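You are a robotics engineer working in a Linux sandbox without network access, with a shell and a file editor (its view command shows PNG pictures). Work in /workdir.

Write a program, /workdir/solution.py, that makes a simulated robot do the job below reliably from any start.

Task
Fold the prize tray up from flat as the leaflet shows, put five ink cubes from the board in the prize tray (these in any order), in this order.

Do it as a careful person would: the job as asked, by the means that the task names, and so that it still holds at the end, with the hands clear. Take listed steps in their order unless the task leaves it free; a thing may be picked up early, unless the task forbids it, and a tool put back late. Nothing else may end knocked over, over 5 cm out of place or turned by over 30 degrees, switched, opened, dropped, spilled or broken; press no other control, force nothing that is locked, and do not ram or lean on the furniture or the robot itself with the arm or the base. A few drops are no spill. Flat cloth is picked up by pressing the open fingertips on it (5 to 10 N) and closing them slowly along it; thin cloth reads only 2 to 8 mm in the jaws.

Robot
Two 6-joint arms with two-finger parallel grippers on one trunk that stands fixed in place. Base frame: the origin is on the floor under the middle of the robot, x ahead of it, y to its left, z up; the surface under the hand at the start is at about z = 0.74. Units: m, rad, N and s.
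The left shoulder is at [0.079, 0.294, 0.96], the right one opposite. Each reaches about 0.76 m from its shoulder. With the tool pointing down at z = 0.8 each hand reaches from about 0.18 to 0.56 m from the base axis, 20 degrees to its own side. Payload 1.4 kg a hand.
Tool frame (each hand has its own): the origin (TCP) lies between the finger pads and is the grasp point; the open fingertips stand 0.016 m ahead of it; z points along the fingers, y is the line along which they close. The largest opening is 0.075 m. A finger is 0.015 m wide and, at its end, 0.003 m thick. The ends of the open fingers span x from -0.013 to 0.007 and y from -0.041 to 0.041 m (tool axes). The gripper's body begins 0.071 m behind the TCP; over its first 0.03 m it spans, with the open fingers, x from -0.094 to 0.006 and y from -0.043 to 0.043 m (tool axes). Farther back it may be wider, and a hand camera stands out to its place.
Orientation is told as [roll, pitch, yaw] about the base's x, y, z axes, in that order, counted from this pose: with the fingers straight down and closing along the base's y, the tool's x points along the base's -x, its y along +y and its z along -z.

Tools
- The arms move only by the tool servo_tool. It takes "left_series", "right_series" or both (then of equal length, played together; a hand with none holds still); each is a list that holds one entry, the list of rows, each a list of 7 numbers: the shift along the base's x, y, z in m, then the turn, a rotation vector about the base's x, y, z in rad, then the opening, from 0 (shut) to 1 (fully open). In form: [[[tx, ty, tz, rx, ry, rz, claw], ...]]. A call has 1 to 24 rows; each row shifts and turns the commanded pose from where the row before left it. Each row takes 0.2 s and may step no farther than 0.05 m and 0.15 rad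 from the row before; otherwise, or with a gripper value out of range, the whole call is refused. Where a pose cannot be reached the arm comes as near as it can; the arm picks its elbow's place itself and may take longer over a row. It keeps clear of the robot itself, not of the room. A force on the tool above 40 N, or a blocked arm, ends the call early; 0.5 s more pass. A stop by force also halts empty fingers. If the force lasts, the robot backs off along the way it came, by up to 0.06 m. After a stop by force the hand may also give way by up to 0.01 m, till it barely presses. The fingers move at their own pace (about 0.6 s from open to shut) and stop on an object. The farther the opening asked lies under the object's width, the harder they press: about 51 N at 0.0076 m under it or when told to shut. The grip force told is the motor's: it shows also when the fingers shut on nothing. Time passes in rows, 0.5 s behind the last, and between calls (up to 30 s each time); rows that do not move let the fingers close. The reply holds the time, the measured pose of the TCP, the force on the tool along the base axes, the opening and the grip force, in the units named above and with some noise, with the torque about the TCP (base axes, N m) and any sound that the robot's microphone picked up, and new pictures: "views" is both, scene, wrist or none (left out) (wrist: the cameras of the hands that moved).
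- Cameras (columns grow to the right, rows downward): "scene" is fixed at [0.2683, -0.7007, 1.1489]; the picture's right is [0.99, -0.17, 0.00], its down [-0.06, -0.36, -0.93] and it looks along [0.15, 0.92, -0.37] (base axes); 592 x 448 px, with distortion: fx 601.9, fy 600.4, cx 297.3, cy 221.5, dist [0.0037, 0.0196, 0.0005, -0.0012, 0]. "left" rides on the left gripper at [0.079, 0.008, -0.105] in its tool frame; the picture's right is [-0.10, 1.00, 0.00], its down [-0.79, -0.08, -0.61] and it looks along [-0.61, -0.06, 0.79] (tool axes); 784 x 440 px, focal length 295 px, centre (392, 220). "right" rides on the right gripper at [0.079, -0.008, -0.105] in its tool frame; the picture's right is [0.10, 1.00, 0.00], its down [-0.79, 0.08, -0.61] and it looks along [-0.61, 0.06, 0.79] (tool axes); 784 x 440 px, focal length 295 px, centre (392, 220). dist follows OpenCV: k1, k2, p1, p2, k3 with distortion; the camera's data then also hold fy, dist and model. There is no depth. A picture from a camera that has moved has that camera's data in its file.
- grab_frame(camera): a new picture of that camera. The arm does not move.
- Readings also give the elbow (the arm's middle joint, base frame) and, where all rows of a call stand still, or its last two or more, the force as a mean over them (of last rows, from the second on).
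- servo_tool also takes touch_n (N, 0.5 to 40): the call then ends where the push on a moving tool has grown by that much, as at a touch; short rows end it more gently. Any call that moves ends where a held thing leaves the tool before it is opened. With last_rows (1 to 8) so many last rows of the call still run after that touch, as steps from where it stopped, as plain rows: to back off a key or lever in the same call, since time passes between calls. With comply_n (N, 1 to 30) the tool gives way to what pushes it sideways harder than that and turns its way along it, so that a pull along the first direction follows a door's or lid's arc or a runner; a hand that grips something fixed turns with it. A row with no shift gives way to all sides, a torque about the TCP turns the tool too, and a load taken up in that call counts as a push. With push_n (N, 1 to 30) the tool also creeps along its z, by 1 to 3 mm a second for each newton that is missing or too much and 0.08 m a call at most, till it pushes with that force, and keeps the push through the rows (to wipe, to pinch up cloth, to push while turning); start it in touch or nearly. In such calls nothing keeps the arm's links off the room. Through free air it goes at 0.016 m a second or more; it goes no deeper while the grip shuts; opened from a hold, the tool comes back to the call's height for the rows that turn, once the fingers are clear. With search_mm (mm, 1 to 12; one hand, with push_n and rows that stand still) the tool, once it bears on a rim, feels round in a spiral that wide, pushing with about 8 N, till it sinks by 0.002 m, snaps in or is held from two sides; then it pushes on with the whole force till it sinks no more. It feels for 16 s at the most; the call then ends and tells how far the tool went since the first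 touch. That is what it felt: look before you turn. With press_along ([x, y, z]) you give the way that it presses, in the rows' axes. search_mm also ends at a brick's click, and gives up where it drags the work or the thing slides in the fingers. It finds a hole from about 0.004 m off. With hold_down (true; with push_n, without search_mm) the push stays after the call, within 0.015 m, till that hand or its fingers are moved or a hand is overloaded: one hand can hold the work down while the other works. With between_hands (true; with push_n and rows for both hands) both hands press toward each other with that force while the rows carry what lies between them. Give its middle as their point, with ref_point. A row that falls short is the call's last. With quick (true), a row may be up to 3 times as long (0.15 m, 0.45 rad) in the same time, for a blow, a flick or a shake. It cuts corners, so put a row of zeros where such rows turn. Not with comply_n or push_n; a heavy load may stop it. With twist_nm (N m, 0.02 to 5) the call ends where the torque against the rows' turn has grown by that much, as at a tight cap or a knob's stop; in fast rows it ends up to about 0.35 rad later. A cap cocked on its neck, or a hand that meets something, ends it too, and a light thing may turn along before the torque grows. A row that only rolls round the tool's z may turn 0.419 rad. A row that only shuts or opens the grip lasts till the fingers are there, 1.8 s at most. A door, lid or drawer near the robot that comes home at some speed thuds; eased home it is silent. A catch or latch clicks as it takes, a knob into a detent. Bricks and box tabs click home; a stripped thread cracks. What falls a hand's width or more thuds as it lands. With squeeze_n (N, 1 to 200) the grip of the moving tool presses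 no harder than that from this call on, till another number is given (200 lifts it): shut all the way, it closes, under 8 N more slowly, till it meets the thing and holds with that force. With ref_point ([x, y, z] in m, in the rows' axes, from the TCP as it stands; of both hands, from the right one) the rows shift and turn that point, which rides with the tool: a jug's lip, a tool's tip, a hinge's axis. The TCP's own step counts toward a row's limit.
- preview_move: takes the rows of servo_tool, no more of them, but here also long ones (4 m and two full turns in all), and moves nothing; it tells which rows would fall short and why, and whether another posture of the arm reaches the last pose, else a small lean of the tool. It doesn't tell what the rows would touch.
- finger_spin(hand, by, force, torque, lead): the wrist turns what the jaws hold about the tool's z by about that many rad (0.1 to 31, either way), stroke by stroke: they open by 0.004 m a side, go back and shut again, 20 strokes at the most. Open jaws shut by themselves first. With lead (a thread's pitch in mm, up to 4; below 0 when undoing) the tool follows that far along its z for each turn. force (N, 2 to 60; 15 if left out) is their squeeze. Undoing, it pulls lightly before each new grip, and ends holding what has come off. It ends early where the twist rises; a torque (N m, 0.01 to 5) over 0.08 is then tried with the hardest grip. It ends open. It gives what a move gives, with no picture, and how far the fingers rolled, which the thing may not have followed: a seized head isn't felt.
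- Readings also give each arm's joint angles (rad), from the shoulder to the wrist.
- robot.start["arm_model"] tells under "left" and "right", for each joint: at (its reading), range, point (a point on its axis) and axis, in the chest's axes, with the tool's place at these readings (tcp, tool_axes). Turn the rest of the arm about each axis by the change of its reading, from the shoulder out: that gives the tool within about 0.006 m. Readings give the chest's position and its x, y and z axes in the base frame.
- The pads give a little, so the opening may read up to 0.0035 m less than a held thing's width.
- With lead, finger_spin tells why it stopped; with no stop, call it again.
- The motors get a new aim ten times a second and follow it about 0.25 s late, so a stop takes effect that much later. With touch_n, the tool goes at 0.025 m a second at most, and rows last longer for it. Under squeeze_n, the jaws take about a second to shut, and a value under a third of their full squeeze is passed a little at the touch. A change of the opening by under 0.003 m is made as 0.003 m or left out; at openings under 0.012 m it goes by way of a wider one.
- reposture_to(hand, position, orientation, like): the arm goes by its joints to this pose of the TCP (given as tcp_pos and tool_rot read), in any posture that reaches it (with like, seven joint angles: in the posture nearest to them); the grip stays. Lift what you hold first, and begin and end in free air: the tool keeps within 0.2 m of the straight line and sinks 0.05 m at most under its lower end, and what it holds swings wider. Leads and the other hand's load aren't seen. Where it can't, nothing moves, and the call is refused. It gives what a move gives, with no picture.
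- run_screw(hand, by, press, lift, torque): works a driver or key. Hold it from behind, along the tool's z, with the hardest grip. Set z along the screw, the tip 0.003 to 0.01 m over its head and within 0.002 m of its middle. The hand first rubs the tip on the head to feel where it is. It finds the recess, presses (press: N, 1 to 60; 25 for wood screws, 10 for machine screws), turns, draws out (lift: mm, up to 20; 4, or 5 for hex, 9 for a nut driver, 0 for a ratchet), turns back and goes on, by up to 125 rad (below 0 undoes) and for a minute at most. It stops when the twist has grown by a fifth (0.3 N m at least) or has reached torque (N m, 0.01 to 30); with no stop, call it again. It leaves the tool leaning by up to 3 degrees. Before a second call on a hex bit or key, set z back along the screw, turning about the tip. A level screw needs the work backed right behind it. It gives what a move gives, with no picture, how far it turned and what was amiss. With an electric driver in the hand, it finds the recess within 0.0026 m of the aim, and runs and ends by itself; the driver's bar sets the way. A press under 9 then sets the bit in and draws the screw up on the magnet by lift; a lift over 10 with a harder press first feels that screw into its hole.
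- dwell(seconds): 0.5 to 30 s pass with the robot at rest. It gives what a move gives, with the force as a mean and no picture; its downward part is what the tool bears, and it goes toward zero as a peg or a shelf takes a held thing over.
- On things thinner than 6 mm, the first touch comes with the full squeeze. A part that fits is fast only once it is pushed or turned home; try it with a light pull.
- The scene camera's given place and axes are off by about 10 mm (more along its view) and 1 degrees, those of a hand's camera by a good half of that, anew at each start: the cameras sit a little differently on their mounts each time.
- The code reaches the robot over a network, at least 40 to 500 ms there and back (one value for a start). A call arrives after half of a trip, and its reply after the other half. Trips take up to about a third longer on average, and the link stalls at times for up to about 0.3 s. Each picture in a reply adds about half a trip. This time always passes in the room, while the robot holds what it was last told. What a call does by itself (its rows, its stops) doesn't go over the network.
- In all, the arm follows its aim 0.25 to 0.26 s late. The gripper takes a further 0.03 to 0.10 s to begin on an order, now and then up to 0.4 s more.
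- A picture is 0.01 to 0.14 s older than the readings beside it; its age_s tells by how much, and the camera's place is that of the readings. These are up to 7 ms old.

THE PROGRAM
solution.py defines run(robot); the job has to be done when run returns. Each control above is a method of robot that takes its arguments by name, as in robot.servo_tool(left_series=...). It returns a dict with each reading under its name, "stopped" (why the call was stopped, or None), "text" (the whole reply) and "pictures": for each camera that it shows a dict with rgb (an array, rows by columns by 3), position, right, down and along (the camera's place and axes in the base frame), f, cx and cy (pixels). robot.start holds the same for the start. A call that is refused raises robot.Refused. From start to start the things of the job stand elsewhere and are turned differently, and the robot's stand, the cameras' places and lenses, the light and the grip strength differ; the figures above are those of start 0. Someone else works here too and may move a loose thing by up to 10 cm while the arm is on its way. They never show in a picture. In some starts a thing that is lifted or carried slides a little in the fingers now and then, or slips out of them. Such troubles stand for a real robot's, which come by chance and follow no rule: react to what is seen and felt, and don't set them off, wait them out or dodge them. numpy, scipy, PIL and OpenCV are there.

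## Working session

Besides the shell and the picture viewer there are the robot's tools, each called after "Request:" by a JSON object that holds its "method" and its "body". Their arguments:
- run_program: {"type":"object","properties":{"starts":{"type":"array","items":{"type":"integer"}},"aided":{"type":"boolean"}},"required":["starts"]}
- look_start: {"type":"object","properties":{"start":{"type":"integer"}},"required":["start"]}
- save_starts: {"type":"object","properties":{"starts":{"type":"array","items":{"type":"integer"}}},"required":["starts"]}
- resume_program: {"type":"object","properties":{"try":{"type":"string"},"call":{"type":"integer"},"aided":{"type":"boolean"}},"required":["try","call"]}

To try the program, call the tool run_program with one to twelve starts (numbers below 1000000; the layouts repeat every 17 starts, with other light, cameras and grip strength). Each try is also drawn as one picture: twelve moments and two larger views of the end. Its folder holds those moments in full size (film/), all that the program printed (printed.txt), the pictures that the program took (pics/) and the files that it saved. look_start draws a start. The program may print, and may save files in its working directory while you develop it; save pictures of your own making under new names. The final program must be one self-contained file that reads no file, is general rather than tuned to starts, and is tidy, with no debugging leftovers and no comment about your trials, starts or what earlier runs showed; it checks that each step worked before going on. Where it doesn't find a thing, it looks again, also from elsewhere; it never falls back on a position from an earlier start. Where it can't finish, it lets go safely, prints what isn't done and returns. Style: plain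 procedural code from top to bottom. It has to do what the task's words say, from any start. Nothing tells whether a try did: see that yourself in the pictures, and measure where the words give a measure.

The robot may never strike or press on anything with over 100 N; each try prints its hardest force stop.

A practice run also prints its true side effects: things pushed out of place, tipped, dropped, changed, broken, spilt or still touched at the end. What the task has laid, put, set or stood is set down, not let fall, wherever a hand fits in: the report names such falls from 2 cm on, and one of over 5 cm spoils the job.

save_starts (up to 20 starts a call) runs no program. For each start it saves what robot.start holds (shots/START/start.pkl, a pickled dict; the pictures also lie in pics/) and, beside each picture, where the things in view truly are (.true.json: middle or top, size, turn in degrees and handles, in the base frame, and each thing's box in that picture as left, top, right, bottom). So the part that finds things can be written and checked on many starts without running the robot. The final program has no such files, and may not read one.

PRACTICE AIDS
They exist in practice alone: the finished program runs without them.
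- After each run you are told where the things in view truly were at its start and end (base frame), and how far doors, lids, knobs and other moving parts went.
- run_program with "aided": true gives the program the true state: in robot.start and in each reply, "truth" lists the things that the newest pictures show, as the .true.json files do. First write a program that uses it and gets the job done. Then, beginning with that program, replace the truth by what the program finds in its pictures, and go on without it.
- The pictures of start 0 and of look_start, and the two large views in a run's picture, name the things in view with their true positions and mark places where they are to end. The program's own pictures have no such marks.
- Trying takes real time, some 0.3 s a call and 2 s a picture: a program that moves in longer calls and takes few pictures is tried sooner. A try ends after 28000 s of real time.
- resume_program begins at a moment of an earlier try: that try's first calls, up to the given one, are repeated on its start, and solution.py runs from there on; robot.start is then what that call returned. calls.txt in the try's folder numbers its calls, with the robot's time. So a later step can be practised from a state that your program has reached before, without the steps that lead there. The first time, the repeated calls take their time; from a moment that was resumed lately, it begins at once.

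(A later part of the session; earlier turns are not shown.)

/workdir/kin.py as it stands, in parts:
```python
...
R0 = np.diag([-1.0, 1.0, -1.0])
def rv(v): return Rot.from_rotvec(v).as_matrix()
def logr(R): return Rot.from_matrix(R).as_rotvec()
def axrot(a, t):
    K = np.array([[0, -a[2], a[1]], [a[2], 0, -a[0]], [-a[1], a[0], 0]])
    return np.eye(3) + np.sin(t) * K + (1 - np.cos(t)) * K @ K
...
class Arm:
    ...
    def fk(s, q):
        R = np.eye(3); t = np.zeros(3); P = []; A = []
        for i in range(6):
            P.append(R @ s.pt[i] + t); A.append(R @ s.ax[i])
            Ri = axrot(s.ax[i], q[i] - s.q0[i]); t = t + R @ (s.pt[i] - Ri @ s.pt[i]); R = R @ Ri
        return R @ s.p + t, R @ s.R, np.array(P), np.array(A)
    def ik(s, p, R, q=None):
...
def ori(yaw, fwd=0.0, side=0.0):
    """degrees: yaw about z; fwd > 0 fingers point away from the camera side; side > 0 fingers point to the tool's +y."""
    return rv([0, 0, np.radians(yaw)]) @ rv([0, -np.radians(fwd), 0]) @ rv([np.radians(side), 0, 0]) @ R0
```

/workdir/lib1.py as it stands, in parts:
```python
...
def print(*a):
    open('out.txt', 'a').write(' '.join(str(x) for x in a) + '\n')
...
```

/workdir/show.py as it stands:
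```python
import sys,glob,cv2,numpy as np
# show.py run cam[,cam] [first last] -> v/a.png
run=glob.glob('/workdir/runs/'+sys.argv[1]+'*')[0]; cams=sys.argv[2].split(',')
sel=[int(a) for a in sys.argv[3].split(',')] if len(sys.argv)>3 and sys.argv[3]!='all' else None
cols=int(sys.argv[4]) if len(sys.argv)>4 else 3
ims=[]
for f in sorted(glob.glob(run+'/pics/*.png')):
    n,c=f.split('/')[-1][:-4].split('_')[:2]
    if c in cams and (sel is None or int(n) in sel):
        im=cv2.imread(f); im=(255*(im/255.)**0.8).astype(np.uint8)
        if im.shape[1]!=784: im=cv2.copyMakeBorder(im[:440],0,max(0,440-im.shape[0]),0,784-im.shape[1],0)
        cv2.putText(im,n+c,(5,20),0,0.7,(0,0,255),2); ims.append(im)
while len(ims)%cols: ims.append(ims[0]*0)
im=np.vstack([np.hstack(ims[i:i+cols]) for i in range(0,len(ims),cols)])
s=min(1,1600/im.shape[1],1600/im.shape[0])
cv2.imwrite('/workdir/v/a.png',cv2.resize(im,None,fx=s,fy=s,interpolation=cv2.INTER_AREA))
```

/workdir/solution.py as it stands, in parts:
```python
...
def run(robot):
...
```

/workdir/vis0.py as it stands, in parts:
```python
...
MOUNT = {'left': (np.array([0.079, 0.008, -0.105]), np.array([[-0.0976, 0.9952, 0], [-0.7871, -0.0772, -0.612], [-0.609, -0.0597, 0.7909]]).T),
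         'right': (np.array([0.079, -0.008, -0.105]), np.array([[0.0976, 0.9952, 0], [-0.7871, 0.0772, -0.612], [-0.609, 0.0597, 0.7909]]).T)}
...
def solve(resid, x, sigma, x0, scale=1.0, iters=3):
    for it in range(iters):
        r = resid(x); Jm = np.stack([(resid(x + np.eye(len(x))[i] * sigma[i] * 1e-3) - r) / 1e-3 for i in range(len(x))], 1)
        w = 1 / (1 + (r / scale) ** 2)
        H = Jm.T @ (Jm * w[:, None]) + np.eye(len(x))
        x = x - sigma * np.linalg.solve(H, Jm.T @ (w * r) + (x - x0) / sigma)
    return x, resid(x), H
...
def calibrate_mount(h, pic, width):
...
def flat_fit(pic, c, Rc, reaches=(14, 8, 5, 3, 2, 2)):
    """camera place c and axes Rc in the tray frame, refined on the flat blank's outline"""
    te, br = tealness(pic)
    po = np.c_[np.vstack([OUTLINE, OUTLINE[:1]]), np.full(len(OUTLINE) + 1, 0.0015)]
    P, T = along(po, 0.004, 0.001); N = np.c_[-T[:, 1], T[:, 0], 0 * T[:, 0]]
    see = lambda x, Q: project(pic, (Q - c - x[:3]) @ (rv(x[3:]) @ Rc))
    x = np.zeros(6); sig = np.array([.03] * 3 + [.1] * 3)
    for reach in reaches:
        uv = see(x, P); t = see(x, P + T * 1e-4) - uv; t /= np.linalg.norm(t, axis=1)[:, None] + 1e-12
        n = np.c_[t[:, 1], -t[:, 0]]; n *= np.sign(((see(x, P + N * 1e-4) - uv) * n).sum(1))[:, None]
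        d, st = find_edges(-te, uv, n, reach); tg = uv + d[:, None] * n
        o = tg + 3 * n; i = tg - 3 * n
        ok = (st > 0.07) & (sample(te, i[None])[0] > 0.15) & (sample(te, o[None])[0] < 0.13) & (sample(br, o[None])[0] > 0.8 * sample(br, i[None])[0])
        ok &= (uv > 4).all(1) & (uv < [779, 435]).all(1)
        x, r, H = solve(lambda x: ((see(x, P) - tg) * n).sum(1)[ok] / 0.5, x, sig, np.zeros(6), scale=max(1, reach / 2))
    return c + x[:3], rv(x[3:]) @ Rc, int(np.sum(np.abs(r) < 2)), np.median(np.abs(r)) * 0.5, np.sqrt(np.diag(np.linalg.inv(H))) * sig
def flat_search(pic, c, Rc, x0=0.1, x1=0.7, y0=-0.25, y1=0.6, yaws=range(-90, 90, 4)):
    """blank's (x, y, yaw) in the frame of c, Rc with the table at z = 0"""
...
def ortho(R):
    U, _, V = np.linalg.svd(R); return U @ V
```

```bash
cd /workdir; cat > t_cal2.py <<'E'
import pickle
from kin import *
from scipy.optimize import least_squares
np.set_printoptions(precision=2,suppress=True,linewidth=200)
D=pickle.load(open('cal.pkl','rb'))
for (st,h),d in D.items():
    A=Arm(pickle.load(open(f'shots/{st}/start.pkl','rb')),h)
    Q=[A.ik(x[1],x[2],x[0])[0] for x in d]
    def grav(q):
        p,R,P,Ax=A.fk(q)
        cs=[(P[1]+P[2])/2,(P[2]+P[3])/2,P[4],(P[5]+p)/2]; ms=[1.4,1.0,0.7,0.7]; first=[1,2,3,5]
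        return np.array([sum(m*np.cross(c-P[j],[0,0,-9.8])@Ax[j] for c,m,f in zip(cs,ms,first) if f>=j) for j in range(6)])
    Tq=[grav(q) for q in Q]
    dirs=[np.zeros(6)]+[np.sign(b-a) for a,b in zip(Q[:-1],Q[1:])]
    for name,sig in [('joint+trayoff',[3]*6+[1,1,1,.4]+[1e-3]*3+[1e-3]*6+[1e-3]*6+[1e-3]*2),
                     ('+base',[3]*6+[5,5,5,.4]+[1e-3]*3+[1e-3]*6+[1e-3]*6+[.5]*2),
                     ('+tool',[3]*6+[1,1,1,.4]+[5]*3+[1e-3]*6+[1e-3]*6+[1e-3]*2),
                     ('+grav',[3]*6+[1,1,1,.4]+[1]*3+[1]*6+[1e-3]*6+[1e-3]*2),
                     ('+grav+lash',[3]*6+[1,1,1,.4]+[1]*3+[1]*6+[.5]*6+[1e-3]*2),
                     ('all',[3]*6+[5,5,5,.4]+[5]*3+[1]*6+[.5]*6+[.5]*2)]:
        sig=np.array(sig)
        def res(z,full=False):
            x=z*sig;o=[]
            for q,t,dd,e in zip(Q,Tq,dirs,d):
                p,R,_,_=A.fk(q+np.radians(x[:6]+x[13:19]*t+x[19:25]*dd))
                Y=rv(np.radians([x[25],x[26],x[9]])); p=p+R@x[10:13]/1000; p=Y@(p-[.37,.15,.74])+[.37,.15,.74]+x[6:9]/1000; R=Y@R
                o.append(np.r_[(p-e[3])*1000/0.7,np.degrees(logr(R@e[4].T))/0.2])
            return np.array(o)*[.7,.7,.7,.2,.2,.2] if full else np.r_[np.ravel(o),z]
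        s=least_squares(res,np.zeros(27),loss='soft_l1'); x=s.x*sig
        print(st,h,name,'rms',res(s.x,True).std(0),'dq',x[:6], 'b',x[6:10],'t',x[10:13], *(('g',x[13:19],'l',x[19:25]) if name=='all' else ()))
E
python3 t_cal2.py
```

```text
3 left joint+trayoff rms [1.21 0.93 0.83 0.48 0.31 0.28] dq [-0.79 -0.27  0.98 -4.71 -0.16  5.65] b [-15.26   0.57   4.15  -0.  ] t [ 0.  0. -0.]
3 left +base rms [1.14 0.84 0.66 0.45 0.28 0.26] dq [-0.87  0.34  0.71 -4.47 -0.7   5.5 ] b [-13.12   1.46   6.73   0.04] t [ 0.  0. -0.]
3 left +tool rms [0.91 0.97 0.85 0.47 0.33 0.28] dq [-0.69 -0.25  1.07 -4.82 -0.17  5.88] b [-14.53   0.87   1.98  -0.14] t [ 0.45  0.23 -2.81]
3 left +grav rms [0.58 1.   0.7  0.43 0.27 0.26] dq [-0.67 -1.85  0.39 -4.3  -0.12  5.61] b [-13.77   0.35   1.47   0.15] t [0.68 0.19 0.06]
3 left +grav+lash rms [0.49 0.8  0.67 0.44 0.26 0.16] dq [-0.78 -0.84 -0.17 -4.34 -0.15  5.62] b [-16.01   0.6    2.98  -0.01] t [0.57 0.25 0.13]
3 left all rms [0.5  0.7  0.47 0.3  0.22 0.14] dq [-0.78  1.08 -0.32 -4.41 -0.73  5.58] b [-12.8    1.81  11.28   0.03] t [0.66 0.42 0.96] g [ 0.    0.01  0.12  0.75  1.71 -0.03] l [-0.12  0.    0.04  0.01  0.03 -0.04]
3 right joint+trayoff rms [1.29 1.17 1.53 0.22 0.32 0.15] dq [-0.74 -0.02  0.69  0.24 -0.3  -0.79] b [0.62 0.4  0.69 0.63] t [0. 0. 0.]
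3 right +base rms [1.25 0.91 0.9  0.17 0.31 0.13] dq [-0.4   0.38  0.9  -0.01 -0.93 -0.62] b [ 6.42 -2.26  4.25  0.35] t [ 0. -0. -0.]
3 right +tool rms [1.14 1.09 1.4  0.22 0.32 0.15] dq [-0.75  0.21  0.32  0.36 -0.28 -0.8 ] b [0.89 0.7  1.28 0.63] t [1.66 0.02 0.2 ]
3 right +grav rms [0.85 0.53 1.17 0.2  0.28 0.15] dq [-0.69 -1.7   0.84  0.09 -0.26 -0.5 ] b [ 1.69  1.61 -0.13  0.84] t [ 1.6  -0.46  1.26]
3 right +grav+lash rms [0.65 0.46 1.09 0.19 0.27 0.13] dq [-0.7  -1.1   0.42  0.2  -0.31 -0.59] b [ 1.13  0.95 -0.36  0.75] t [ 1.25 -0.36  0.09]
3 right all rms [0.44 0.44 0.46 0.11 0.26 0.09] dq [-0.27 -0.22 -0.19  0.35 -1.03 -0.47] b [ 7.86 -1.58  2.8   0.35] t [ 0.7  -0.82 -1.28] g [ 0.    0.07  0.13  0.54  0.56 -0.81] l [-0.15 -0.01  0.04 -0.01 -0.06 -0.06]
4 left joint+trayoff rms [1.51 0.75 0.75 0.28 0.29 0.24] dq [ 0.54 -0.09  1.41 -4.3   0.86 -0.94] b [-7.43  0.4   5.44  0.09] t [-0. -0. -0.]
4 left +base rms [1.36 0.65 0.47 0.23 0.26 0.19] dq [ 0.39  0.35  1.05 -3.9   0.12 -1.02] b [-5.23  1.44  7.54  0.  ] t [-0.  0. -0.]
4 left +tool rms [1.33 0.83 0.76 0.28 0.3  0.24] dq [ 0.59 -0.15  1.56 -4.37  0.87 -0.88] b [-6.64  0.43  3.44  0.06] t [-0.13 -0.29 -2.29]
4 left +grav rms [0.91 1.   0.64 0.25 0.26 0.24] dq [ 0.67 -2.07  1.36 -3.64  0.91 -0.99] b [-5.87  0.22  0.86  0.26] t [-0.14 -0.15 -0.18]
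4 left +grav+lash rms [0.96 0.81 0.62 0.26 0.24 0.21] dq [ 0.59 -1.76  1.17 -3.56  0.91 -0.94] b [-6.67  0.35  1.07  0.12] t [-0.03 -0.28 -0.25]
4 left all rms [0.9  0.64 0.26 0.15 0.2  0.14] dq [ 0.48  0.11  1.   -3.63  0.19 -0.95] b [-3.48  0.56  8.53  0.02] t [ 0.07 -0.   -0.42] g [ 0.    0.07 -0.02  0.47  0.93  0.71] l [-0.09 -0.01  0.03 -0.06 -0.03 -0.03]
4 right joint+trayoff rms [1.06 1.08 0.59 0.16 0.28 0.15] dq [ 0.06  0.09  0.05  0.    1.58 -3.47] b [ 0.56  2.76  0.37 -0.24] t [-0. -0. -0.]
4 right +base rms [1.01 1.03 0.46 0.13 0.27 0.14] dq [-0.12  0.04  0.27 -0.09  1.26 -3.44] b [ 0.83  3.29  0.58 -0.06] t [-0. -0. -0.]
4 right +tool rms [0.8  0.96 0.6  0.15 0.28 0.14] dq [ 0.18  0.16  0.16 -0.16  1.56 -3.39] b [ 0.52  2.78  0.21 -0.3 ] t [-0.27 -1.1  -1.32]
4 right +grav rms [0.7  0.54 0.49 0.13 0.23 0.14] dq [ 0.1  -0.93 -0.18 -0.23  1.5  -3.21] b [ 0.78  3.93  0.03 -0.07] t [-0.21 -0.98  0.39]
4 right +grav+lash rms [0.51 0.44 0.35 0.13 0.21 0.08] dq [ 0.19 -0.54 -1.11 -0.04  1.48 -3.29] b [ 0.59  2.8  -0.07 -0.2 ] t [-0.09 -0.98 -0.27]
4 right all rms [0.46 0.44 0.28 0.1  0.21 0.07] dq [ 0.07 -0.24 -0.74  0.01  1.25 -3.24] b [ 0.94  3.56  0.61 -0.05] t [-0.17 -1.13 -0.6 ] g [-0.    0.03  0.19  0.43  0.64  0.08] l [-0.11 -0.02  0.03 -0.03 -0.04 -0.05]
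```

```bash
cd /workdir; cat > t_fr.py <<'E'
import pickle,re
from kin import *
np.set_printoptions(precision=2,suppress=True,linewidth=200)
for run in('004_start3','004_start4'):
    L=pickle.load(open(f'runs/{run}/log.pkl','rb'))
    rows={'l':[],'r':[]}
    for line in open(f'runs/{run}/printed.txt'):
        m=re.match(r'(\d+)\s+([lr]) err \[(.*?)\] \[(.*?)\]',line)
        if not m or 'SHORT' in line: continue
        k=int(m[1]);h={'l':'left','r':'right'}[m[2]]; l=L[k]
        A=Arm(L[0]|pickle.load(open('shots/'+run[-1]+'/start.pkl','rb')),h)
        p=np.array(l[h+'_tcp_pos']);R=Rot.from_euler('xyz',l[h+'_tool_rot']).as_matrix()@R0
        q=A.ik(p,R,np.array(l[h+'_joint angles'])[J])[0]
        qc=A.ik(p-np.array(m[3].split(),float)/1000,rv(-np.radians(np.array(m[4].split(),float)))@R,q)[0]
        rows[m[2]].append((q,qc))
    for h,r in rows.items():
        q=np.array([a for a,b in r]);qc=np.array([b for a,b in r])
        d=np.diff(qc,axis=0); e=np.degrees(q-qc)[1:]
        for j in range(6):
            up=d[:,j]>0.1; dn=d[:,j]<-0.1
            print(run,h,j,'up %.2f+-%.2f'%(e[up,j].mean(),e[up,j].std()),'dn %.2f+-%.2f'%(e[dn,j].mean(),e[dn,j].std()))
E
python3 t_fr.py
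```

```text
004_start3 l 0 up 0.01+-0.12 dn 0.51+-0.15
004_start3 l 1 up -0.24+-0.70 dn 1.07+-0.58
004_start3 l 2 up -0.38+-0.39 dn 0.55+-0.72
004_start3 l 3 up -0.60+-0.64 dn -0.17+-0.33
004_start3 l 4 up -0.01+-0.49 dn 0.48+-0.31
004_start3 l 5 up -0.19+-0.20 dn 0.61+-0.17
004_start3 r 0 up -0.32+-0.14 dn 0.20+-0.03
004_start3 r 1 up -0.86+-0.14 dn 0.81+-0.53
004_start3 r 2 up -0.12+-0.63 dn 0.63+-0.45
004_start3 r 3 up -0.30+-0.42 dn 0.22+-0.33
004_start3 r 4 up -0.57+-0.11 dn 0.52+-0.13
004_start3 r 5 up -0.42+-0.11 dn 0.42+-0.13
004_start4 l 0 up -0.29+-0.19 dn 0.33+-0.16
004_start4 l 1 up -0.29+-0.36 dn 1.08+-0.28
004_start4 l 2 up -0.90+-0.28 dn 0.16+-0.43
004_start4 l 3 up -0.08+-0.47 dn 0.47+-0.42
004_start4 l 4 up -0.34+-0.32 dn 0.50+-0.20
004_start4 l 5 up -0.48+-0.26 dn 0.38+-0.26
004_start4 r 0 up -0.21+-0.07 dn 0.13+-0.13
004_start4 r 1 up -1.10+-0.21 dn 0.33+-0.35
004_start4 r 2 up 0.40+-0.54 dn 1.39+-0.49
004_start4 r 3 up -0.75+-0.47 dn -0.02+-0.30
004_start4 r 4 up -0.37+-0.14 dn 0.52+-0.07
004_start4 r 5 up -0.34+-0.12 dn 0.42+-0.18
```

```bash
cd /workdir; cat > t_k.py <<'E'
import pickle,re
from kin import *
np.set_printoptions(precision=2,suppress=True,linewidth=200)
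for run in('003_start3','004_start3','004_start4'):
    L=pickle.load(open(f'runs/{run}/log.pkl','rb'))
    rows={'l':[],'r':[]}
    for line in open(f'runs/{run}/printed.txt'):
        m=re.match(r'(\d+) \S* ([lr]) err \[(.*?)\] \[(.*?)\]',line)
        if 'SHORT' in line: break
        if not m: continue
        k=int(m[1]);h={'l':'left','r':'right'}[m[2]]; l=L[k]
        A=Arm(pickle.load(open('shots/'+run[-1]+'/start.pkl','rb')),h)
        p=np.array(l[h+'_tcp_pos']);R=Rot.from_euler('xyz',l[h+'_tool_rot']).as_matrix()@R0
        q=A.ik(p,R,np.array(l[h+'_joint angles'])[J])[0]
        qc=A.ik(p-np.array(m[3].split(),float)/1000,rv(-np.radians(np.array(m[4].split(),float)))@R,q)[0]
        pp,RR,P,Ax=A.fk(q); tau=np.cross(Ax,pp-P)@l[h+'_wrist_force']+Ax@l[h+'_torque']
        rows[m[2]].append((q-qc,tau))
    for h,r in rows.items():
        if len(r)<5: continue
        e=np.array([a for a,b in r]);t=np.array([b for a,b in r])
        o=[np.polyfit(e[:,j],t[:,j],1) for j in range(6)]
        print(run,h,len(r),'K',np.array([a[0] for a in o]),'corr',np.array([np.corrcoef(e[:,j],t[:,j])[0,1] for j in range(6)]))
E
python3 t_k.py
```

```text
003_start3 l 20 K [48.1  34.26 99.24 27.47 11.78  8.41] corr [0.76 0.69 0.97 0.79 0.38 0.6 ]
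003_start3 r 11 K [-40.08  76.98 116.75  -6.21 -11.38   9.12] corr [-0.26  0.87  0.69 -0.12 -0.19  0.34]
004_start3 l 61 K [ 31.34 -17.39  81.51 -60.02  -4.25   6.16] corr [ 0.39 -0.5   0.77 -0.58 -0.2   0.33]
004_start3 r 33 K [ 32.97 -37.71 130.63 -71.92   0.67  11.9 ] corr [ 0.24 -0.72  0.75 -0.39  0.04  0.51]
004_start4 l 61 K [ 15.19 -24.51  81.88 -57.43   2.05   3.57] corr [ 0.27 -0.59  0.64 -0.51  0.13  0.25]
004_start4 r 33 K [  4.89 -32.43  84.21 -21.46   1.6    9.9 ] corr [ 0.03 -0.47  0.53 -0.12  0.11  0.41]
```

```bash
cd /workdir; cat > ctl.py <<'E'
JOINTS = [0, 1, 3, 4, 5, 6]
STIFF = np.array([80.0, 80.0, 80.0, 25.0, 10.0, 10.0])
STICK = np.radians([0.25, 0.65, 0.45, 0.28, 0.42, 0.38])
TABLE_Z = 0.74
CAL_MEAN = np.r_[np.zeros(14), np.radians([0.05, 0.12, 0.5, 0.75])]
CAL_SD = np.r_[np.radians([3, 1.5, 1.5, 4, 3, 5]), [0.015] * 3, np.radians([0.7, 0.7]), [0.001] * 3, np.radians([0.05, 0.08, 0.2, 0.3])]
TIP = np.array([0.0, 0.0, 0.016])


def make_hand(robot, name):
    start = robot.start
    model = start['arm_model'][name]
    axes = np.array(model['axis'])[JOINTS]
    chest = np.array(start['chest position'])
    hand = dict(robot=robot, name=name, q0=np.array(model['at'])[JOINTS], limits=np.array(model['range'])[JOINTS],
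                points=np.array(model['point'])[JOINTS] + chest, axes=axes / np.linalg.norm(axes, axis=1)[:, None],
                tcp=np.array(model['tcp']) + chest, tool=ortho(np.array(model['tool_axes']).T),
                cal=CAL_MEAN.copy(), sightings=[], slack=np.zeros(6), mount=MOUNT[name], load=np.zeros(6))
    read(hand, start)
    hand['aim'] = hand['q'].copy()
    hand['opening'] = hand['width']
    return hand


def chain(hand, q):
    R, t = np.eye(3), np.zeros(3)
    points, axes = np.zeros((6, 3)), np.zeros((6, 3))
    for i in range(6):
        points[i], axes[i] = R @ hand['points'][i] + t, R @ hand['axes'][i]
        R = R @ axrot(hand['axes'][i], q[i] - hand['q0'][i])
        t = points[i] - R @ hand['points'][i]
    return R @ hand['tcp'] + t, R @ hand['tool'], points, axes


def gravity_torque(hand, q):
    p, _, points, axes = chain(hand, q)
    centres = np.array([(points[1] + points[2]) / 2, (points[2] + points[3]) / 2, points[4], (points[5] + p) / 2])
    weights = 9.8 * np.array([1.4, 1.0, 0.7, 0.7])
    torque = np.zeros(4)
    for k in range(4):
        first = k if k < 3 else 3
        lever = weights[first:] @ (centres[first:] - points[k + 1])
        torque[k] = lever[0] * axes[k + 1][1] - lever[1] * axes[k + 1][0]
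    return torque


def true_chain(hand, q, cal=None, torque=None):
    cal = hand['cal'] if cal is None else cal
    torque = gravity_torque(hand, q) if torque is None else torque
    p, R, points, axes = chain(hand, q + cal[:6] + np.r_[0, cal[14:] * torque, 0])
    tilt = axrot([1, 0, 0], cal[9]) @ axrot([0, 1, 0], cal[10])
    base = hand['points'][0]
    return tilt @ (p + R @ cal[11:14] - base) + base + cal[6:9], tilt @ R, points + cal[6:9], axes


def inverse(hand, forward, p, R, q):
    for _ in range(40):
        p1, R1, points, axes = forward(hand, q)
        error = np.r_[p - p1, 0.3 * logr(R @ R1.T)]
        if np.linalg.norm(error) < 5e-5:
            break
        jac = np.vstack([np.cross(axes, p1 - points).T, 0.3 * axes.T])
        step = np.linalg.solve(jac.T @ jac + 5e-5 * np.eye(6), jac.T @ error)
        q = q + step * min(1, 0.4 / np.abs(step).max())
    return q, np.linalg.norm(error)


def margin(hand, p, R, at=TIP):
    q, miss = inverse(hand, true_chain, p - R @ at, R, hand['q0'])
    if miss > 1e-3:
        return -1.0
    return min((q - hand['limits'][:, 0]).min(), (hand['limits'][:, 1] - q).min(), (2.75 - q[2]) if 0 else 9)


def read(hand, reply):
    name = hand['name']
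    R = Rot.from_euler('xyz', reply[name + '_tool_rot']).as_matrix() @ R0
    q = np.array(reply[name + '_joint angles'])[JOINTS]
    hand['q'] = inverse(hand, chain, np.array(reply[name + '_tcp_pos']), R, q)[0]
    hand['width'] = reply[name + '_width']
    hand['force'] = np.array(reply[name + '_wrist_force'])
    hand['reply'] = reply


def pose(hand, at=TIP):
    p, R = true_chain(hand, hand['q'])[:2]
    return p + R @ at, R


def camera(hand, q=None):
    p, R = true_chain(hand, hand['q'] if q is None else q)[:2]
    return p + R @ hand['mount'][0], R @ hand['mount'][1]


def recalibrate(hand):
    torques = [gravity_torque(hand, s[0]) for s in hand['sightings']]

    def misfit(cal):
        out = []
        for (q, c, Rc, weight), torque in zip(hand['sightings'], torques):
            p, R = true_chain(hand, q, cal, torque)[:2]
            out.append(weight @ np.r_[p + R @ hand['mount'][0] - c, logr(R @ hand['mount'][1] @ Rc.T)])
        return np.ravel(out)
    hand['cal'], r, _ = solve(misfit, hand['cal'], CAL_SD, CAL_MEAN, scale=2.5, iters=3)
    return r


def plan_rows(hand, way, at, step, turn, free):
    """way: (point, axes, opening in m, force in N) each, None keeps a value."""
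    before = hand['aim'] + hand['slack'] + hand['load']
    if free:
        hand['aim'] = hand['q'].copy()
        before = hand['aim'] + hand['slack']
        hand['load'] = np.zeros(6)
        hand['push'] = np.zeros(3)
    q = hand['aim']
    p, R = true_chain(hand, q)[:2]
    p, opening, push = p + R @ at, hand['opening'], hand.get('push', np.zeros(3))
    last = chain(hand, before)[:2]
    rows, states = [], []
    slack = hand['slack']
    for target in way:
        p1, R1, opening1, push1 = [old if new is None else new for old, new in zip((p, R, opening, push), (*target, None, None, None))]
        p1, push1 = np.array(p1, float), np.array(push1, float)
        spin = logr(R1 @ R.T)
        n = int(max(1, np.ceil(max(np.linalg.norm(p1 - p) / step, np.linalg.norm(spin) / turn, np.linalg.norm(push1 - push) / 3))))
        for i in range(1, n + 1):
            k = i / n
            pk, Rk = p + k * (p1 - p), rv(k * spin) @ R
            qk, miss = inverse(hand, true_chain, pk - Rk @ at, Rk, q)
            qk = np.clip(qk, hand['limits'][:, 0] + 0.012, hand['limits'][:, 1] - 0.012)
            slack = np.clip(slack + 8 * (qk - q), -STICK, STICK)
            q = qk
            _, _, points, axes = true_chain(hand, q)
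            load = np.cross(axes, pk - points) @ (push + k * (push1 - push)) / STIFF
            now = chain(hand, np.clip(q + slack + load, hand['limits'][:, 0] + 0.005, hand['limits'][:, 1] - 0.005))[:2]
            shift, rot = now[0] - last[0], logr(now[1] @ last[1].T)
            parts = int(max(1, np.ceil(max(np.linalg.norm(shift) / 0.048, np.linalg.norm(rot) / 0.145))))
            width = opening + k * (opening1 - opening)
            for _ in range(parts):
                rows.append([float(v) for v in (*shift / parts, *rot / parts, np.clip(width / 0.075, 0, 1))])
                states.append((q, slack, load, width, push + k * (push1 - push)))
            last = now
        p, R, opening, push = p1, R1, opening1, push1
    return rows, states


def glide(hand, way, at=TIP, step=0.03, turn=0.1, free=False, tag='', views=None, **options):
    rows, states = plan_rows(hand, way, np.array(at), step, turn, free)
    for i in range(0, len(rows), 24):
        end = min(i + 24, len(rows))
        more = dict(views=views) if views and end == len(rows) else {}
        reply = hand['robot'].servo_tool(**{hand['name'] + '_series': [rows[i:end]]}, **options, **more)
        read(hand, reply)
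        hand['aim'], hand['slack'], hand['load'], hand['opening'], hand['push'] = states[end - 1]
        fault = reply['stopped'] or 'out of reach' in reply['text']
        log(hand, reply, tag, at, states[-1][0])  # DEV
        if fault:
            hand['aim'], hand['slack'], hand['load'], hand['push'] = hand['q'].copy(), np.zeros(6), np.zeros(6), np.zeros(3)
            return False
    return True


def place(hand, p, R, opening=None, at=TIP, tol=0.0015, tries=3, **options):
    for _ in range(tries):
        ok = glide(hand, [(p, R, opening)], at, free=True, **options)
        p1, R1 = pose(hand, np.array(at))
        if not ok or (np.linalg.norm(p1 - p) < tol and np.linalg.norm(logr(R1 @ R.T)) < 6 * tol):
            break
    return ok


def snap(hand):
    reply = hand['robot'].grab_frame(camera=hand['name'])
    log(hand, reply, 'snap', TIP, None)  # DEV
    return reply['pictures'][hand['name']]
E
cat > dev.py <<'E'
import pickle, os
DEV = dict(n=0, truth=[], tray=None, keep=[])
def say(*a):
    open('out.txt', 'a').write(' '.join(str(x) for x in a) + '\n')
def tr():
    T = {t['name']: t for t in DEV['truth']}
    s = ''
    if 'prize tray' in T: s += '%s %s t%s ' % ([round(1000 * v) for v in T['prize tray']['centre']], T['prize tray']['yaw'], T['prize tray']['tilt'])
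    for k, t in sorted(T.items()):
        if 'now' in t and abs(t['now']) > 0.5: s += ''.join(w[0] for w in k.split()[2:]) + ':%.0f ' % t['now']
    return s
def log(hand, reply, tag, at, qgoal):
    DEV['n'] += 1
    if 'truth' in reply: DEV['truth'] = reply['truth']
    for c, pic in reply.get('pictures', {}).items():
        DEV['keep'].append(dict(n=DEV['n'], cam=c, pic=pic, tag=tag, truth=reply.get('truth'), tray=DEV['tray'], width=hand['width'], hand=hand['name'], camera=camera(hand), tool=pose(hand, np.zeros(3))))
    if qgoal is None: return
    at = np.array(at, float)
    p, R = pose(hand, at); g, Rg = true_chain(hand, qgoal)[:2]; g = g + Rg @ at
    c, T = DEV['tray'] if DEV['tray'] is not None else (np.zeros(3), np.eye(3))
    f = lambda v: ','.join('%.1f' % x for x in v)
    extra = [l for l in reply['text'].split('\n') if 'out of reach' in l or 'sound' in l or 'heard' in l]
    if tag or extra or reply['stopped']:
        say(DEV['n'], tag, hand['name'][0], 'at', f(T.T @ (p - c) * 1000), 'e', f(T.T @ (p - g) * 1000), 'r%.1f' % np.degrees(np.linalg.norm(logr(R @ Rg.T))), 'F', f(T.T @ hand['force']), 'w%.1f' % (hand['width'] * 1000), reply['stopped'] or '', *extra, '|', tr())
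def save_state(name, *things):
    strip = lambda t: {k: v for k, v in t.items() if k not in ('robot', 'reply')} if isinstance(t, dict) else t
    pickle.dump((DEV['n'], [strip(t) for t in things]), open(name + '.pkl', 'wb')); say('STATE', name, 'call', DEV['n'])
def load_state(robot, path):
    DEV['n'], things = pickle.load(open(path, 'rb'))
    for t in things:
        if isinstance(t, dict) and 'aim' in t: t['robot'] = robot; t['reply'] = robot.start
    DEV['truth'] = robot.start.get('truth', [])
    return things
def dump(): pickle.dump(DEV['keep'], open('pics.pkl', 'wb'))
def scene(hand, tag='scene'):
    log(hand, hand['robot'].grab_frame(camera='scene'), tag, TIP, hand['aim'])
E
python3 - <<'E'
s=open('/workdir/vis0.py').read()
s=s.replace("from kin import *\n","").replace("np.sqrt(np.diag(np.linalg.inv(H))) * sig","np.linalg.inv(H) * np.outer(sig, sig)")
open('/workdir/vis1.py','w').write(s)
E
cat > stage0.py <<'E'
def tray_point(tray, x, y, z): return tray[0] + tray[1] @ np.array([x, y, z]) / 1000
def sight_flat(hand, pic, tray, search):
    c, Rc = camera(hand); c0, T = tray
    c, Rc = T.T @ (c - c0), T.T @ Rc
    if search:
        s, x, y, yaw = flat_search(pic, c, Rc, -0.05, 0.05, -0.05, 0.05, range(-9, 10, 3))
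        Y = rv([0, 0, np.radians(yaw)]); c, Rc = Y.T @ (c - [x, y, 0]), Y.T @ Rc
    c, Rc, n, med, cov = flat_fit(pic, c, Rc)
    if n < 60: say('bad sight', n); return
    TT = np.kron(np.eye(2), T); cov = TT @ cov @ TT.T + np.diag([0.0006 ** 2] * 3 + [0.003 ** 2] * 3)
    hand['sightings'].append((hand['q'].copy(), c0 + T @ c, T @ Rc, np.linalg.inv(np.linalg.cholesky(cov))))
    e = camera(hand)[0] - (c0 + T @ c)
    r = recalibrate(hand)
    say('sight', hand['name'], n, 'pred err', (e * 1000).round(1), 'rms', np.sqrt(np.mean(r ** 2)).round(2))
def calibrate(robot):
    L, R = make_hand(robot, 'left'), make_hand(robot, 'right')
    DEV['truth'] = robot.start['truth']
    t = [t for t in DEV['truth'] if t['name'] == 'prize tray'][0]
    tray = (np.array(t['centre'][:2] + [0.74]), rv([0, 0, np.radians((t['yaw'] + 180) % 180) - np.pi / 2])); DEV['tray'] = tray
    for h in (L, R):
        h['mount'] = calibrate_mount(h['name'], robot.start['pictures'][h['name']], h['width'])[:2]
    glide(R, [([0.3, -0.3, 0.93], ori(0))], free=True)
    for h, poses in ((L, [(0, 0, 150, 0, -10, 0), (-30, 0, 70, 0, 10, 20), (-30, 20, 70, -30, 0, -25), (0, 60, 70, -90, 0, 0), (-20, 110, 60, -90, 25, 20), (20, -30, 60, -80, -15, -25), (-20, -40, 70, 60, 0, 0)]),
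                     (R, [(-40, -120, 120, 45, 10, 0), (-30, -90, 70, 90, 25, 0), (-60, -100, 60, 10, 10, 30), (-20, -110, 60, 70, 10, -20), (-40, -40, 60, 60, 30, 0), (-60, -130, 60, 100, 0, 20)])):
        for i, (x, y, z, *o) in enumerate(poses):
            p = tray_point(tray, x, y, z)
            if margin(h, p, ori(*o)) < 0.05: say('skip', i); continue
            glide(h, [(p, ori(*o), 0.0), ()], free=True)
            sight_flat(h, snap(h), tray, len(h['sightings']) < 2)
        glide(h, [(pose(h)[0] + [0, 0, 0.05],), ([0.3, 0.3 if h is L else -0.25, 0.92], ori(0))], free=True)
    return L, R, tray
E
cat > mk.sh <<'E'
#!/bin/bash
cd /workdir; cat kin.py vis1.py ctl.py dev.py stage0.py "$@" > solution.py
E
chmod +x mk.sh
cat > e1.py <<'E'
def run(robot):
    L, R, tray = calibrate(robot)
    save_state('cal', L, R, tray)
    dump()
E
./mk.sh e1.py
```

```text
(no output)
```

Request:
{"method": "run_program", "body": {"starts": [3], "aided": true}}

```text
start 3: the program crashed; ended at 2 s after 1 calls; force stops 0; side effects: none; picture: runs/005_start3/film.png
truly, at the start (base frame, m): prize tray middle [0.371, 0.154, 0.741], turned 85.0 degrees; ink cube middle [0.402, -0.154, 0.76], turned 73.0 degrees; prize tray inside top [0.367, 0.154, 0.742], turned 85.0 degrees; ink cube middle [0.308, -0.213, 0.76], turned 74.0 degrees; ink cube middle [0.324, -0.137, 0.76], turned 80.0 degrees; ink cube middle [0.238, -0.158, 0.76], turned 82.0 degrees; ink cube middle [0.386, -0.23, 0.76], turned 81.0 degrees; prize tray left back ear middle [0.276, 0.041, 0.741], turned to 0.0 degrees (shut 90.0, open 0.0); board middle [0.316, -0.175, 0.745], turned 78.0 degrees; prize tray left outer wall middle [0.36, 0.036, 0.741], turned to 0.0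 degrees (shut 90.0, open 0.0); prize tray left wall top middle [0.358, 0.012, 0.741], turned to 0.0 degrees (shut 90.0, open 0.0); prize tray left inner wall middle [0.356, -0.012, 0.741], turned to 0.0 degrees (shut 90.0, open 0.0); prize tray back wall middle [0.286, 0.162, 0.741], turned to 0.0 degrees (shut 90.0, open 0.0); leaf-stamped t-shirt middle [0.398, -0.406, 0.77], its own corners (two of the hem, then the upper outer ends) [[0.417, -0.358, 0.742], [0.412, -0.423, 0.741], [0.415, -0.49, 0.741], [0.359, -0.344, 0.741]], the middle of its top edge [0.387, -0.459, 0.767], 21% lying open; prize tray left front ear middle [0.443, 0.026, 0.741], turned to 0.0 degrees (shut 90.0, open 0.0); prize tray front wall middle [0.456, 0.146, 0.741], turned to 0.0 degrees (shut 90.0, open 0.0)
truly, at the end (base frame, m): prize tray middle [0.371, 0.154, 0.741], turned 85.0 degrees; ink cube middle [0.402, -0.154, 0.76], turned 73.0 degrees; prize tray inside top [0.367, 0.154, 0.742], turned 85.0 degrees; ink cube middle [0.308, -0.213, 0.76], turned 74.0 degrees; ink cube middle [0.324, -0.137, 0.76], turned 80.0 degrees; ink cube middle [0.238, -0.158, 0.76], turned 82.0 degrees; ink cube middle [0.386, -0.23, 0.76], turned 81.0 degrees; prize tray left back ear middle [0.276, 0.041, 0.741], turned to 0.0 degrees (shut 90.0, open 0.0); leaf-stamped t-shirt middle [0.398, -0.406, 0.77], its own corners (two of the hem, then the upper outer ends) [[0.417, -0.358, 0.742], [0.412, -0.423, 0.741], [0.415, -0.49, 0.741], [0.359, -0.344, 0.741]], the middle of its top edge [0.387, -0.459, 0.767], 21% lying open; prize tray left outer wall middle [0.36, 0.036, 0.741], turned to 0.0 degrees (shut 90.0, open 0.0); prize tray left wall top middle [0.358, 0.012, 0.741], turned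 to 0.0 degrees (shut 90.0, open 0.0); prize tray left inner wall middle [0.356, -0.012, 0.741], turned to 0.0 degrees (shut 90.0, open 0.0); board middle [0.316, -0.175, 0.745], turned 78.0 degrees; prize tray back wall middle [0.286, 0.162, 0.741], turned to 0.0 degrees (shut 90.0, open 0.0); prize tray left front ear middle [0.443, 0.026, 0.741], turned to 0.0 degrees (shut 90.0, open 0.0); prize tray front wall middle [0.456, 0.146, 0.741], turned to 0.0 degrees (shut 90.0, open 0.0)
truly, parts that move: prize tray left back ear turns from 90 (shut) to 0 (open) degrees: 0 at the start, 0 to 0 on the way, 0 at the end; prize tray left outer wall turns from 90 (shut) to 0 (open) degrees: 0 at the start, 0 to 0 on the way, 0 at the end; prize tray left wall top turns from 90 (shut) to 0 (open) degrees: 0 at the start, 0 to 0 on the way, 0 at the end; prize tray left inner wall turns from 90 (shut) to 0 (open) degrees: 0 at the start, 0 to 0 on the way, 0 at the end; prize tray back wall turns from 90 (shut) to 0 (open) degrees: 0 at the start, 0 to 0 on the way, 0 at the end; prize tray left front ear turns from 90 (shut) to 0 (open) degrees: 0 at the start, 0 to 0 on the way, 0 at the end; prize tray front wall turns from 90 (shut) to 0 (open) degrees: 0 at the start, 0 to 0 on the way, 0 at the end
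Traceback (most recent call last):
  File "solution.py", line 374, in run
    L, R, tray = calibrate(robot)
                 ~~~~~~~~~^^^^^^^
  File "solution.py", line 369, in calibrate
    glide(h, [(p, ori(*o), 0.0), ()], free=True)
    ~~~~~^^^^^^^^^^^^^^^^^^^^^^^^^^^^^^^^^^^^^^^
  File "solution.py", line 278, in glide
    rows, states = plan_rows(hand, way, np.array(at), step, turn, free)
                   ~~~~~~~~~^^^^^^^^^^^^^^^^^^^^^^^^^^^^^^^^^^^^^^^^^^^
  File "solution.py", line 252, in plan_rows
    p1, R1, opening1, push1 = [old if new is None else new for old, new in zip((p, R, opening, push), (*target, None, None, None))]
    ^^^^^^^^^^^^^^^^^^^^^^^
ValueError: not enough values to unpack (expected 4, got 3)
```

```bash
cd /workdir; d=$(ls -d runs/* | tail -1); echo $d; cat $d/out.txt; tail -2 $d/calls.txt
```

```text
runs/005_start3
1 1.5 s servo_toolcat: runs/005_start3/out.txt: No such file or directory
```

```bash
cd /workdir; sed -i 's/(\*target, None, None, None))/(*target, *[None] * 4))/' ctl.py
cat > e1.py <<'E'
def run(robot):
    L, R, tray = calibrate(robot)
    save_state('cal', L, R, tray)
    c, T = tray
    W = lambda x, y, z: tray_point(tray, x, y, z)
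    w = 0.068
    pin = lambda w: np.array([0, w / 2, 0.016])
    O = lambda s: T @ ori(-90, 0, s)
    place(L, W(-45, 0, 40), O(2), w, pin(w), tag='hover')
    place(L, W(-45, 0, 8), O(2), w, pin(w), tag='low', views='both')
    glide(L, [(W(-45, 0, 2),), (None, None, None, [0, 0, -10])], pin(w), step=0.003, tag='press', views='both')
    for k in range(3):
        w -= 0.004
        glide(L, [(W(-45 - 2 * k - 2, 0, 2), None, w), ()], pin(w), tag='close', views='wrist')
    x = -51
    for th in (5, 10, 20, 30, 45, 60, 75, 90):
        t = np.radians(th); ex, ez = -63.3 - 41 * np.cos(t), 41 * np.sin(t)
        w = np.hypot(ex - x, ez) / 1000; s = np.degrees(np.arctan2(ez, x - ex))
        if th > 30: s = 22; w = ((x - ex) * np.cos(np.radians(s)) + ez * np.sin(np.radians(s))) / 1000
        glide(L, [(W(x, 0, 2), O(2 - s), w), ()], pin(w), turn=0.03, tag='arc%d' % th, views='both' if th in (20, 60, 90) else None)
    glide(L, [(None, None, 0.07), ()], np.array(pin(w)), tag='open', views='both')
    glide(L, [(pose(L)[0] + [0, 0, 0.08], None, None, [0, 0, 0])], tag='up', views='both')
    dump()
E
./mk.sh e1.py; cat > last.sh <<'E'
#!/bin/bash
cd /workdir; d=$(ls -d runs/* | sort -t/ -k2 -n | tail -1); echo $d; cut -c1-${2:-230} $d/out.txt | tail -${1:-60}; tail -1 $d/calls.txt
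E
chmod +x last.sh
```

```text
(no output)
```

Request:
{"method": "run_program", "body": {"starts": [3], "aided": true}}

```text
start 3: the program ran to its end; ended at 82 s after 47 calls; force stops 0; side effects: none; picture: runs/006_start3/film.png
truly, at the start (base frame, m): prize tray middle [0.371, 0.154, 0.741], turned 85.0 degrees; ink cube middle [0.402, -0.154, 0.76], turned 73.0 degrees; prize tray inside top [0.367, 0.154, 0.742], turned 85.0 degrees; ink cube middle [0.308, -0.213, 0.76], turned 74.0 degrees; ink cube middle [0.324, -0.137, 0.76], turned 80.0 degrees; ink cube middle [0.238, -0.158, 0.76], turned 82.0 degrees; ink cube middle [0.386, -0.23, 0.76], turned 81.0 degrees; prize tray left back ear middle [0.276, 0.041, 0.741], turned to 0.0 degrees (shut 90.0, open 0.0); board middle [0.316, -0.175, 0.745], turned 78.0 degrees; prize tray left outer wall middle [0.36, 0.036, 0.741], turned to 0.0 degrees (shut 90.0, open 0.0); prize tray left wall top middle [0.358, 0.012, 0.741], turned to 0.0 degrees (shut 90.0, open 0.0); prize tray left inner wall middle [0.356, -0.012, 0.741], turned to 0.0 degrees (shut 90.0, open 0.0); prize tray back wall middle [0.286, 0.162, 0.741], turned to 0.0 degrees (shut 90.0, open 0.0); leaf-stamped t-shirt middle [0.398, -0.406, 0.77], its own corners (two of the hem, then the upper outer ends) [[0.417, -0.358, 0.742], [0.412, -0.423, 0.741], [0.415, -0.49, 0.741], [0.359, -0.344, 0.741]], the middle of its top edge [0.387, -0.459, 0.767], 21% lying open; prize tray left front ear middle [0.443, 0.026, 0.741], turned to 0.0 degrees (shut 90.0, open 0.0); prize tray front wall middle [0.456, 0.146, 0.741], turned to 0.0 degrees (shut 90.0, open 0.0)
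truly, at the end (base frame, m): prize tray middle [0.363, 0.154, 0.741], turned 84.0 degrees; ink cube middle [0.402, -0.154, 0.76], turned 73.0 degrees; prize tray inside top [0.359, 0.155, 0.742], turned 84.0 degrees; ink cube middle [0.308, -0.213, 0.76], turned 74.0 degrees; ink cube middle [0.324, -0.137, 0.76], turned 80.0 degrees; ink cube middle [0.238, -0.158, 0.76], turned 82.0 degrees; ink cube middle [0.386, -0.23, 0.76], turned 81.0 degrees; prize tray back wall middle [0.278, 0.163, 0.741], turned to 0.9 degrees (shut 90.0, open 0.0); prize tray left back ear middle [0.268, 0.042, 0.741], turned to 0.0 degrees (shut 90.0, open 0.0); prize tray right back ear middle [0.291, 0.283, 0.741], turned to 0.1 degrees (shut 90.0, open 0.0); prize tray left outer wall middle [0.352, 0.037, 0.741], turned to 0.0 degrees (shut 90.0, open 0.0); prize tray right outer wall middle [0.375, 0.272, 0.741], turned to 0.0 degrees (shut 90.0, open 0.0); prize tray left wall top middle [0.349, 0.013, 0.741], turned to -0.0 degrees (shut 90.0, open 0.0); prize tray front wall middle [0.448, 0.146, 0.741], turned to -0.0 degrees (shut 90.0, open 0.0); prize tray right wall top middle [0.377, 0.296, 0.741], turned to -0.0 degrees (shut 90.0, open 0.0); board middle [0.316, -0.175, 0.745], turned 78.0 degrees
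truly, parts that move: prize tray left back ear turns from 90 (shut) to 0 (open) degrees: 0 at the start, 0 to 0 on the way, 0 at the end; prize tray left outer wall turns from 90 (shut) to 0 (open) degrees: 0 at the start, 0 to 0 on the way, 0 at the end; prize tray left wall top turns from 90 (shut) to 0 (open) degrees: 0 at the start, 0 to 0 on the way, -0 at the end; prize tray left inner wall turns from 90 (shut) to 0 (open) degrees: 0 at the start, 0 to 0 on the way, -0 at the end; prize tray back wall turns from 90 (shut) to 0 (open) degrees: 0 at the start, 0 to 4.6 on the way, 0.9 at the end; prize tray left front ear turns from 90 (shut) to 0 (open) degrees: 0 at the start, 0 to 0 on the way, -0 at the end; prize tray front wall turns from 90 (shut) to 0 (open) degrees: 0 at the start, 0 to 0 on the way, -0 at the end; prize tray right outer wall turns from 90 (shut) to 0 (open) degrees: 0 at the start, 0 to 0 on the way, 0 at the end
```

```bash
cd /workdir; ./last.sh
```

```text
runs/006_start3
sight left 191 pred err [ 7.6 13.1  3. ] rms 0.04
sight left 171 pred err [ 0.3 -0.9  0. ] rms 0.34
sight left 160 pred err [-0.7 -2.7  0.9] rms 0.68
sight left 144 pred err [ 0.1 -1.3  1.4] rms 0.95
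sight left 192 pred err [-2.1  0.6 -0. ] rms 0.97
skip 5
sight left 156 pred err [0.4 1.  1.2] rms 1.16
sight right 216 pred err [-6.8  5.6 -3.9] rms 0.01
sight right 175 pred err [-0.8 -0.9  0.6] rms 0.29
sight right 223 pred err [1.8 0.7 0.6] rms 0.46
sight right 171 pred err [-0.8  1.1  1.2] rms 0.52
sight right 171 pred err [ 0.9 -0.1  1.5] rms 0.72
sight right 164 pred err [-0.8 -0.1  0. ] rms 0.69
STATE cal call 28
29 hover l at -47.4,-0.7,39.7 e -2.4,-0.7,-0.3 r0.7 F 0.7,0.6,0.9 w68.1  | [371, 154, 741] 85.0 t0 
30 hover l at -45.6,0.8,39.5 e -0.6,0.8,-0.5 r0.5 F 1.5,-1.2,-1.4 w68.1  | [371, 154, 741] 85.0 t0 
31 low l at -44.9,-1.2,9.5 e 0.1,-1.2,1.5 r0.4 F -1.2,1.5,3.1 w68.1  | [371, 154, 741] 85.0 t0 
32 low l at -44.3,1.8,7.6 e 0.7,1.8,-0.4 r0.2 F -3.0,1.0,0.9 w68.1  | [371, 154, 741] 85.0 t0 
33 low l at -43.4,-0.3,8.6 e 1.6,-0.3,0.6 r0.4 F -1.2,1.4,-0.1 w68.1  | [371, 154, 741] 85.0 t0 
34 press l at -46.4,-0.9,2.2 e -1.4,-0.9,0.2 r0.2 F 2.2,-0.1,13.2 w67.8  | [371, 154, 741] 85.0 t0 
35 close l at -49.9,-0.7,1.7 e -2.9,-0.7,-0.3 r0.5 F -0.1,-0.0,13.6 w64.2  | [370, 154, 741] 85.0 t0 
36 close l at -51.7,-0.8,1.8 e -2.7,-0.8,-0.2 r0.5 F 1.3,0.4,12.7 w60.6  | [369, 154, 741] 85.0 t0 
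37 close l at -53.5,-0.8,1.7 e -2.5,-0.8,-0.3 r0.5 F -1.5,0.6,11.1 w56.4  | [368, 154, 741] 85.0 t0 
38 arc5 l at -54.6,0.0,1.9 e -3.6,0.0,-0.1 r0.4 F -4.1,0.5,10.0 w54.3  | [368, 154, 741] 85.0 t0 bw:5 
39 arc10 l at -53.7,-0.1,1.8 e -2.7,-0.1,-0.2 r0.6 F -2.8,0.2,10.6 w53.1  | [368, 154, 741] 85.0 t0 bw:1 
40 arc20 l at -54.0,-0.2,2.3 e -3.0,-0.2,0.3 r0.5 F -2.7,-0.1,9.5 w53.1  | [368, 154, 741] 85.0 t0 bw:1 
41 arc30 l at -53.7,-0.2,2.7 e -2.7,-0.2,0.7 r0.9 F -2.9,-0.4,10.3 w53.1  | [368, 154, 741] 85.0 t0 bw:1 
42 arc45 l at -54.4,-1.3,2.6 e -3.4,-1.3,0.6 r1.0 F 4.1,-2.3,7.6 w48.6  | [367, 154, 741] 85.0 t0 bw:1 
43 arc60 l at -55.7,-0.4,2.4 e -4.7,-0.4,0.4 r1.3 F -3.9,2.0,8.7 w43.5  | [366, 154, 741] 85.0 t0 bw:1 
44 arc75 l at -57.3,-0.5,2.4 e -6.3,-0.5,0.4 r1.6 F -3.1,0.3,9.0 w36.0  | [365, 154, 741] 85.0 t0 bw:1 
45 arc90 l at -59.4,-0.7,2.4 e -8.4,-0.7,0.4 r2.0 F -2.9,-0.8,8.6 w26.7  | [363, 154, 741] 84.0 t0 bw:1 
46 open l at -76.7,-0.8,11.3 e -25.7,-0.8,9.3 r5.9 F -3.9,-1.3,13.2 w69.6  | [363, 154, 741] 84.0 t0 bw:1 
47 up l at -88.8,-4.2,96.0 e -0.1,-3.4,-1.1 r0.9 F 2.7,-2.2,-1.9 w70.2  | [363, 154, 741] 84.0 t0 bw:1 
47 81.9 s servo_tool
```

```bash
cd /workdir
cat > e1.py <<'E'
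def run(robot):
    L, R, tray = load_state(robot, '/workdir/runs/006_start3/cal.pkl'); DEV['tray'] = tray
    c, T = tray
    W = lambda x, y, z: tray_point(tray, x, y, z)
    w = 0.068
    pin = lambda w: np.array([0, w / 2, 0.016])
    O = lambda s: T @ ori(-90, 0, s)
    place(L, W(-45, 0, 40), O(2), w, pin(w), views='both')
    glide(L, [(W(-45, 0, 2),), (None, None, None, [0, 0, -12])], pin(w), step=0.005, tag='press')
    glide(L, [(W(-48, 0, 2), None, 0.04), (), (), ()], pin(w), tag='close', squeeze_n=6)
    x = -107.3 + L['width'] * 1000
    for th in (5, 10, 20, 30, 45, 60, 75, 90):
        t = np.radians(th); ex, ez = -63.3 - 44 * np.cos(t), 44 * np.sin(t)
        w = np.hypot(ex - x, ez) / 1000; s = np.degrees(np.arctan2(ez, x - ex))
        if th > 20: s = 16; w = ((x - ex) * np.cos(np.radians(s)) + ez * np.sin(np.radians(s))) / 1000
        glide(L, [(W(x, 0, 2), O(2 - s), w - 0.012), ()], pin(w), turn=0.03, tag='arc%d' % th, views='both' if th in (20, 60, 90) else None)
    glide(L, [(W(x, 0, 8), None, None, [0, 0, 0])], pin(w), tag='unload')
    glide(L, [(W(x + 20, 0, 8), None, 0.07), ()], pin(0.07), tag='open', views='both')
    glide(L, [(pose(L)[0] + [0, 0, 0.08], None, None, [0, 0, 0])], tag='up', views='both')
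    dump()
E
./mk.sh e1.py
```

```text
(no output)
```

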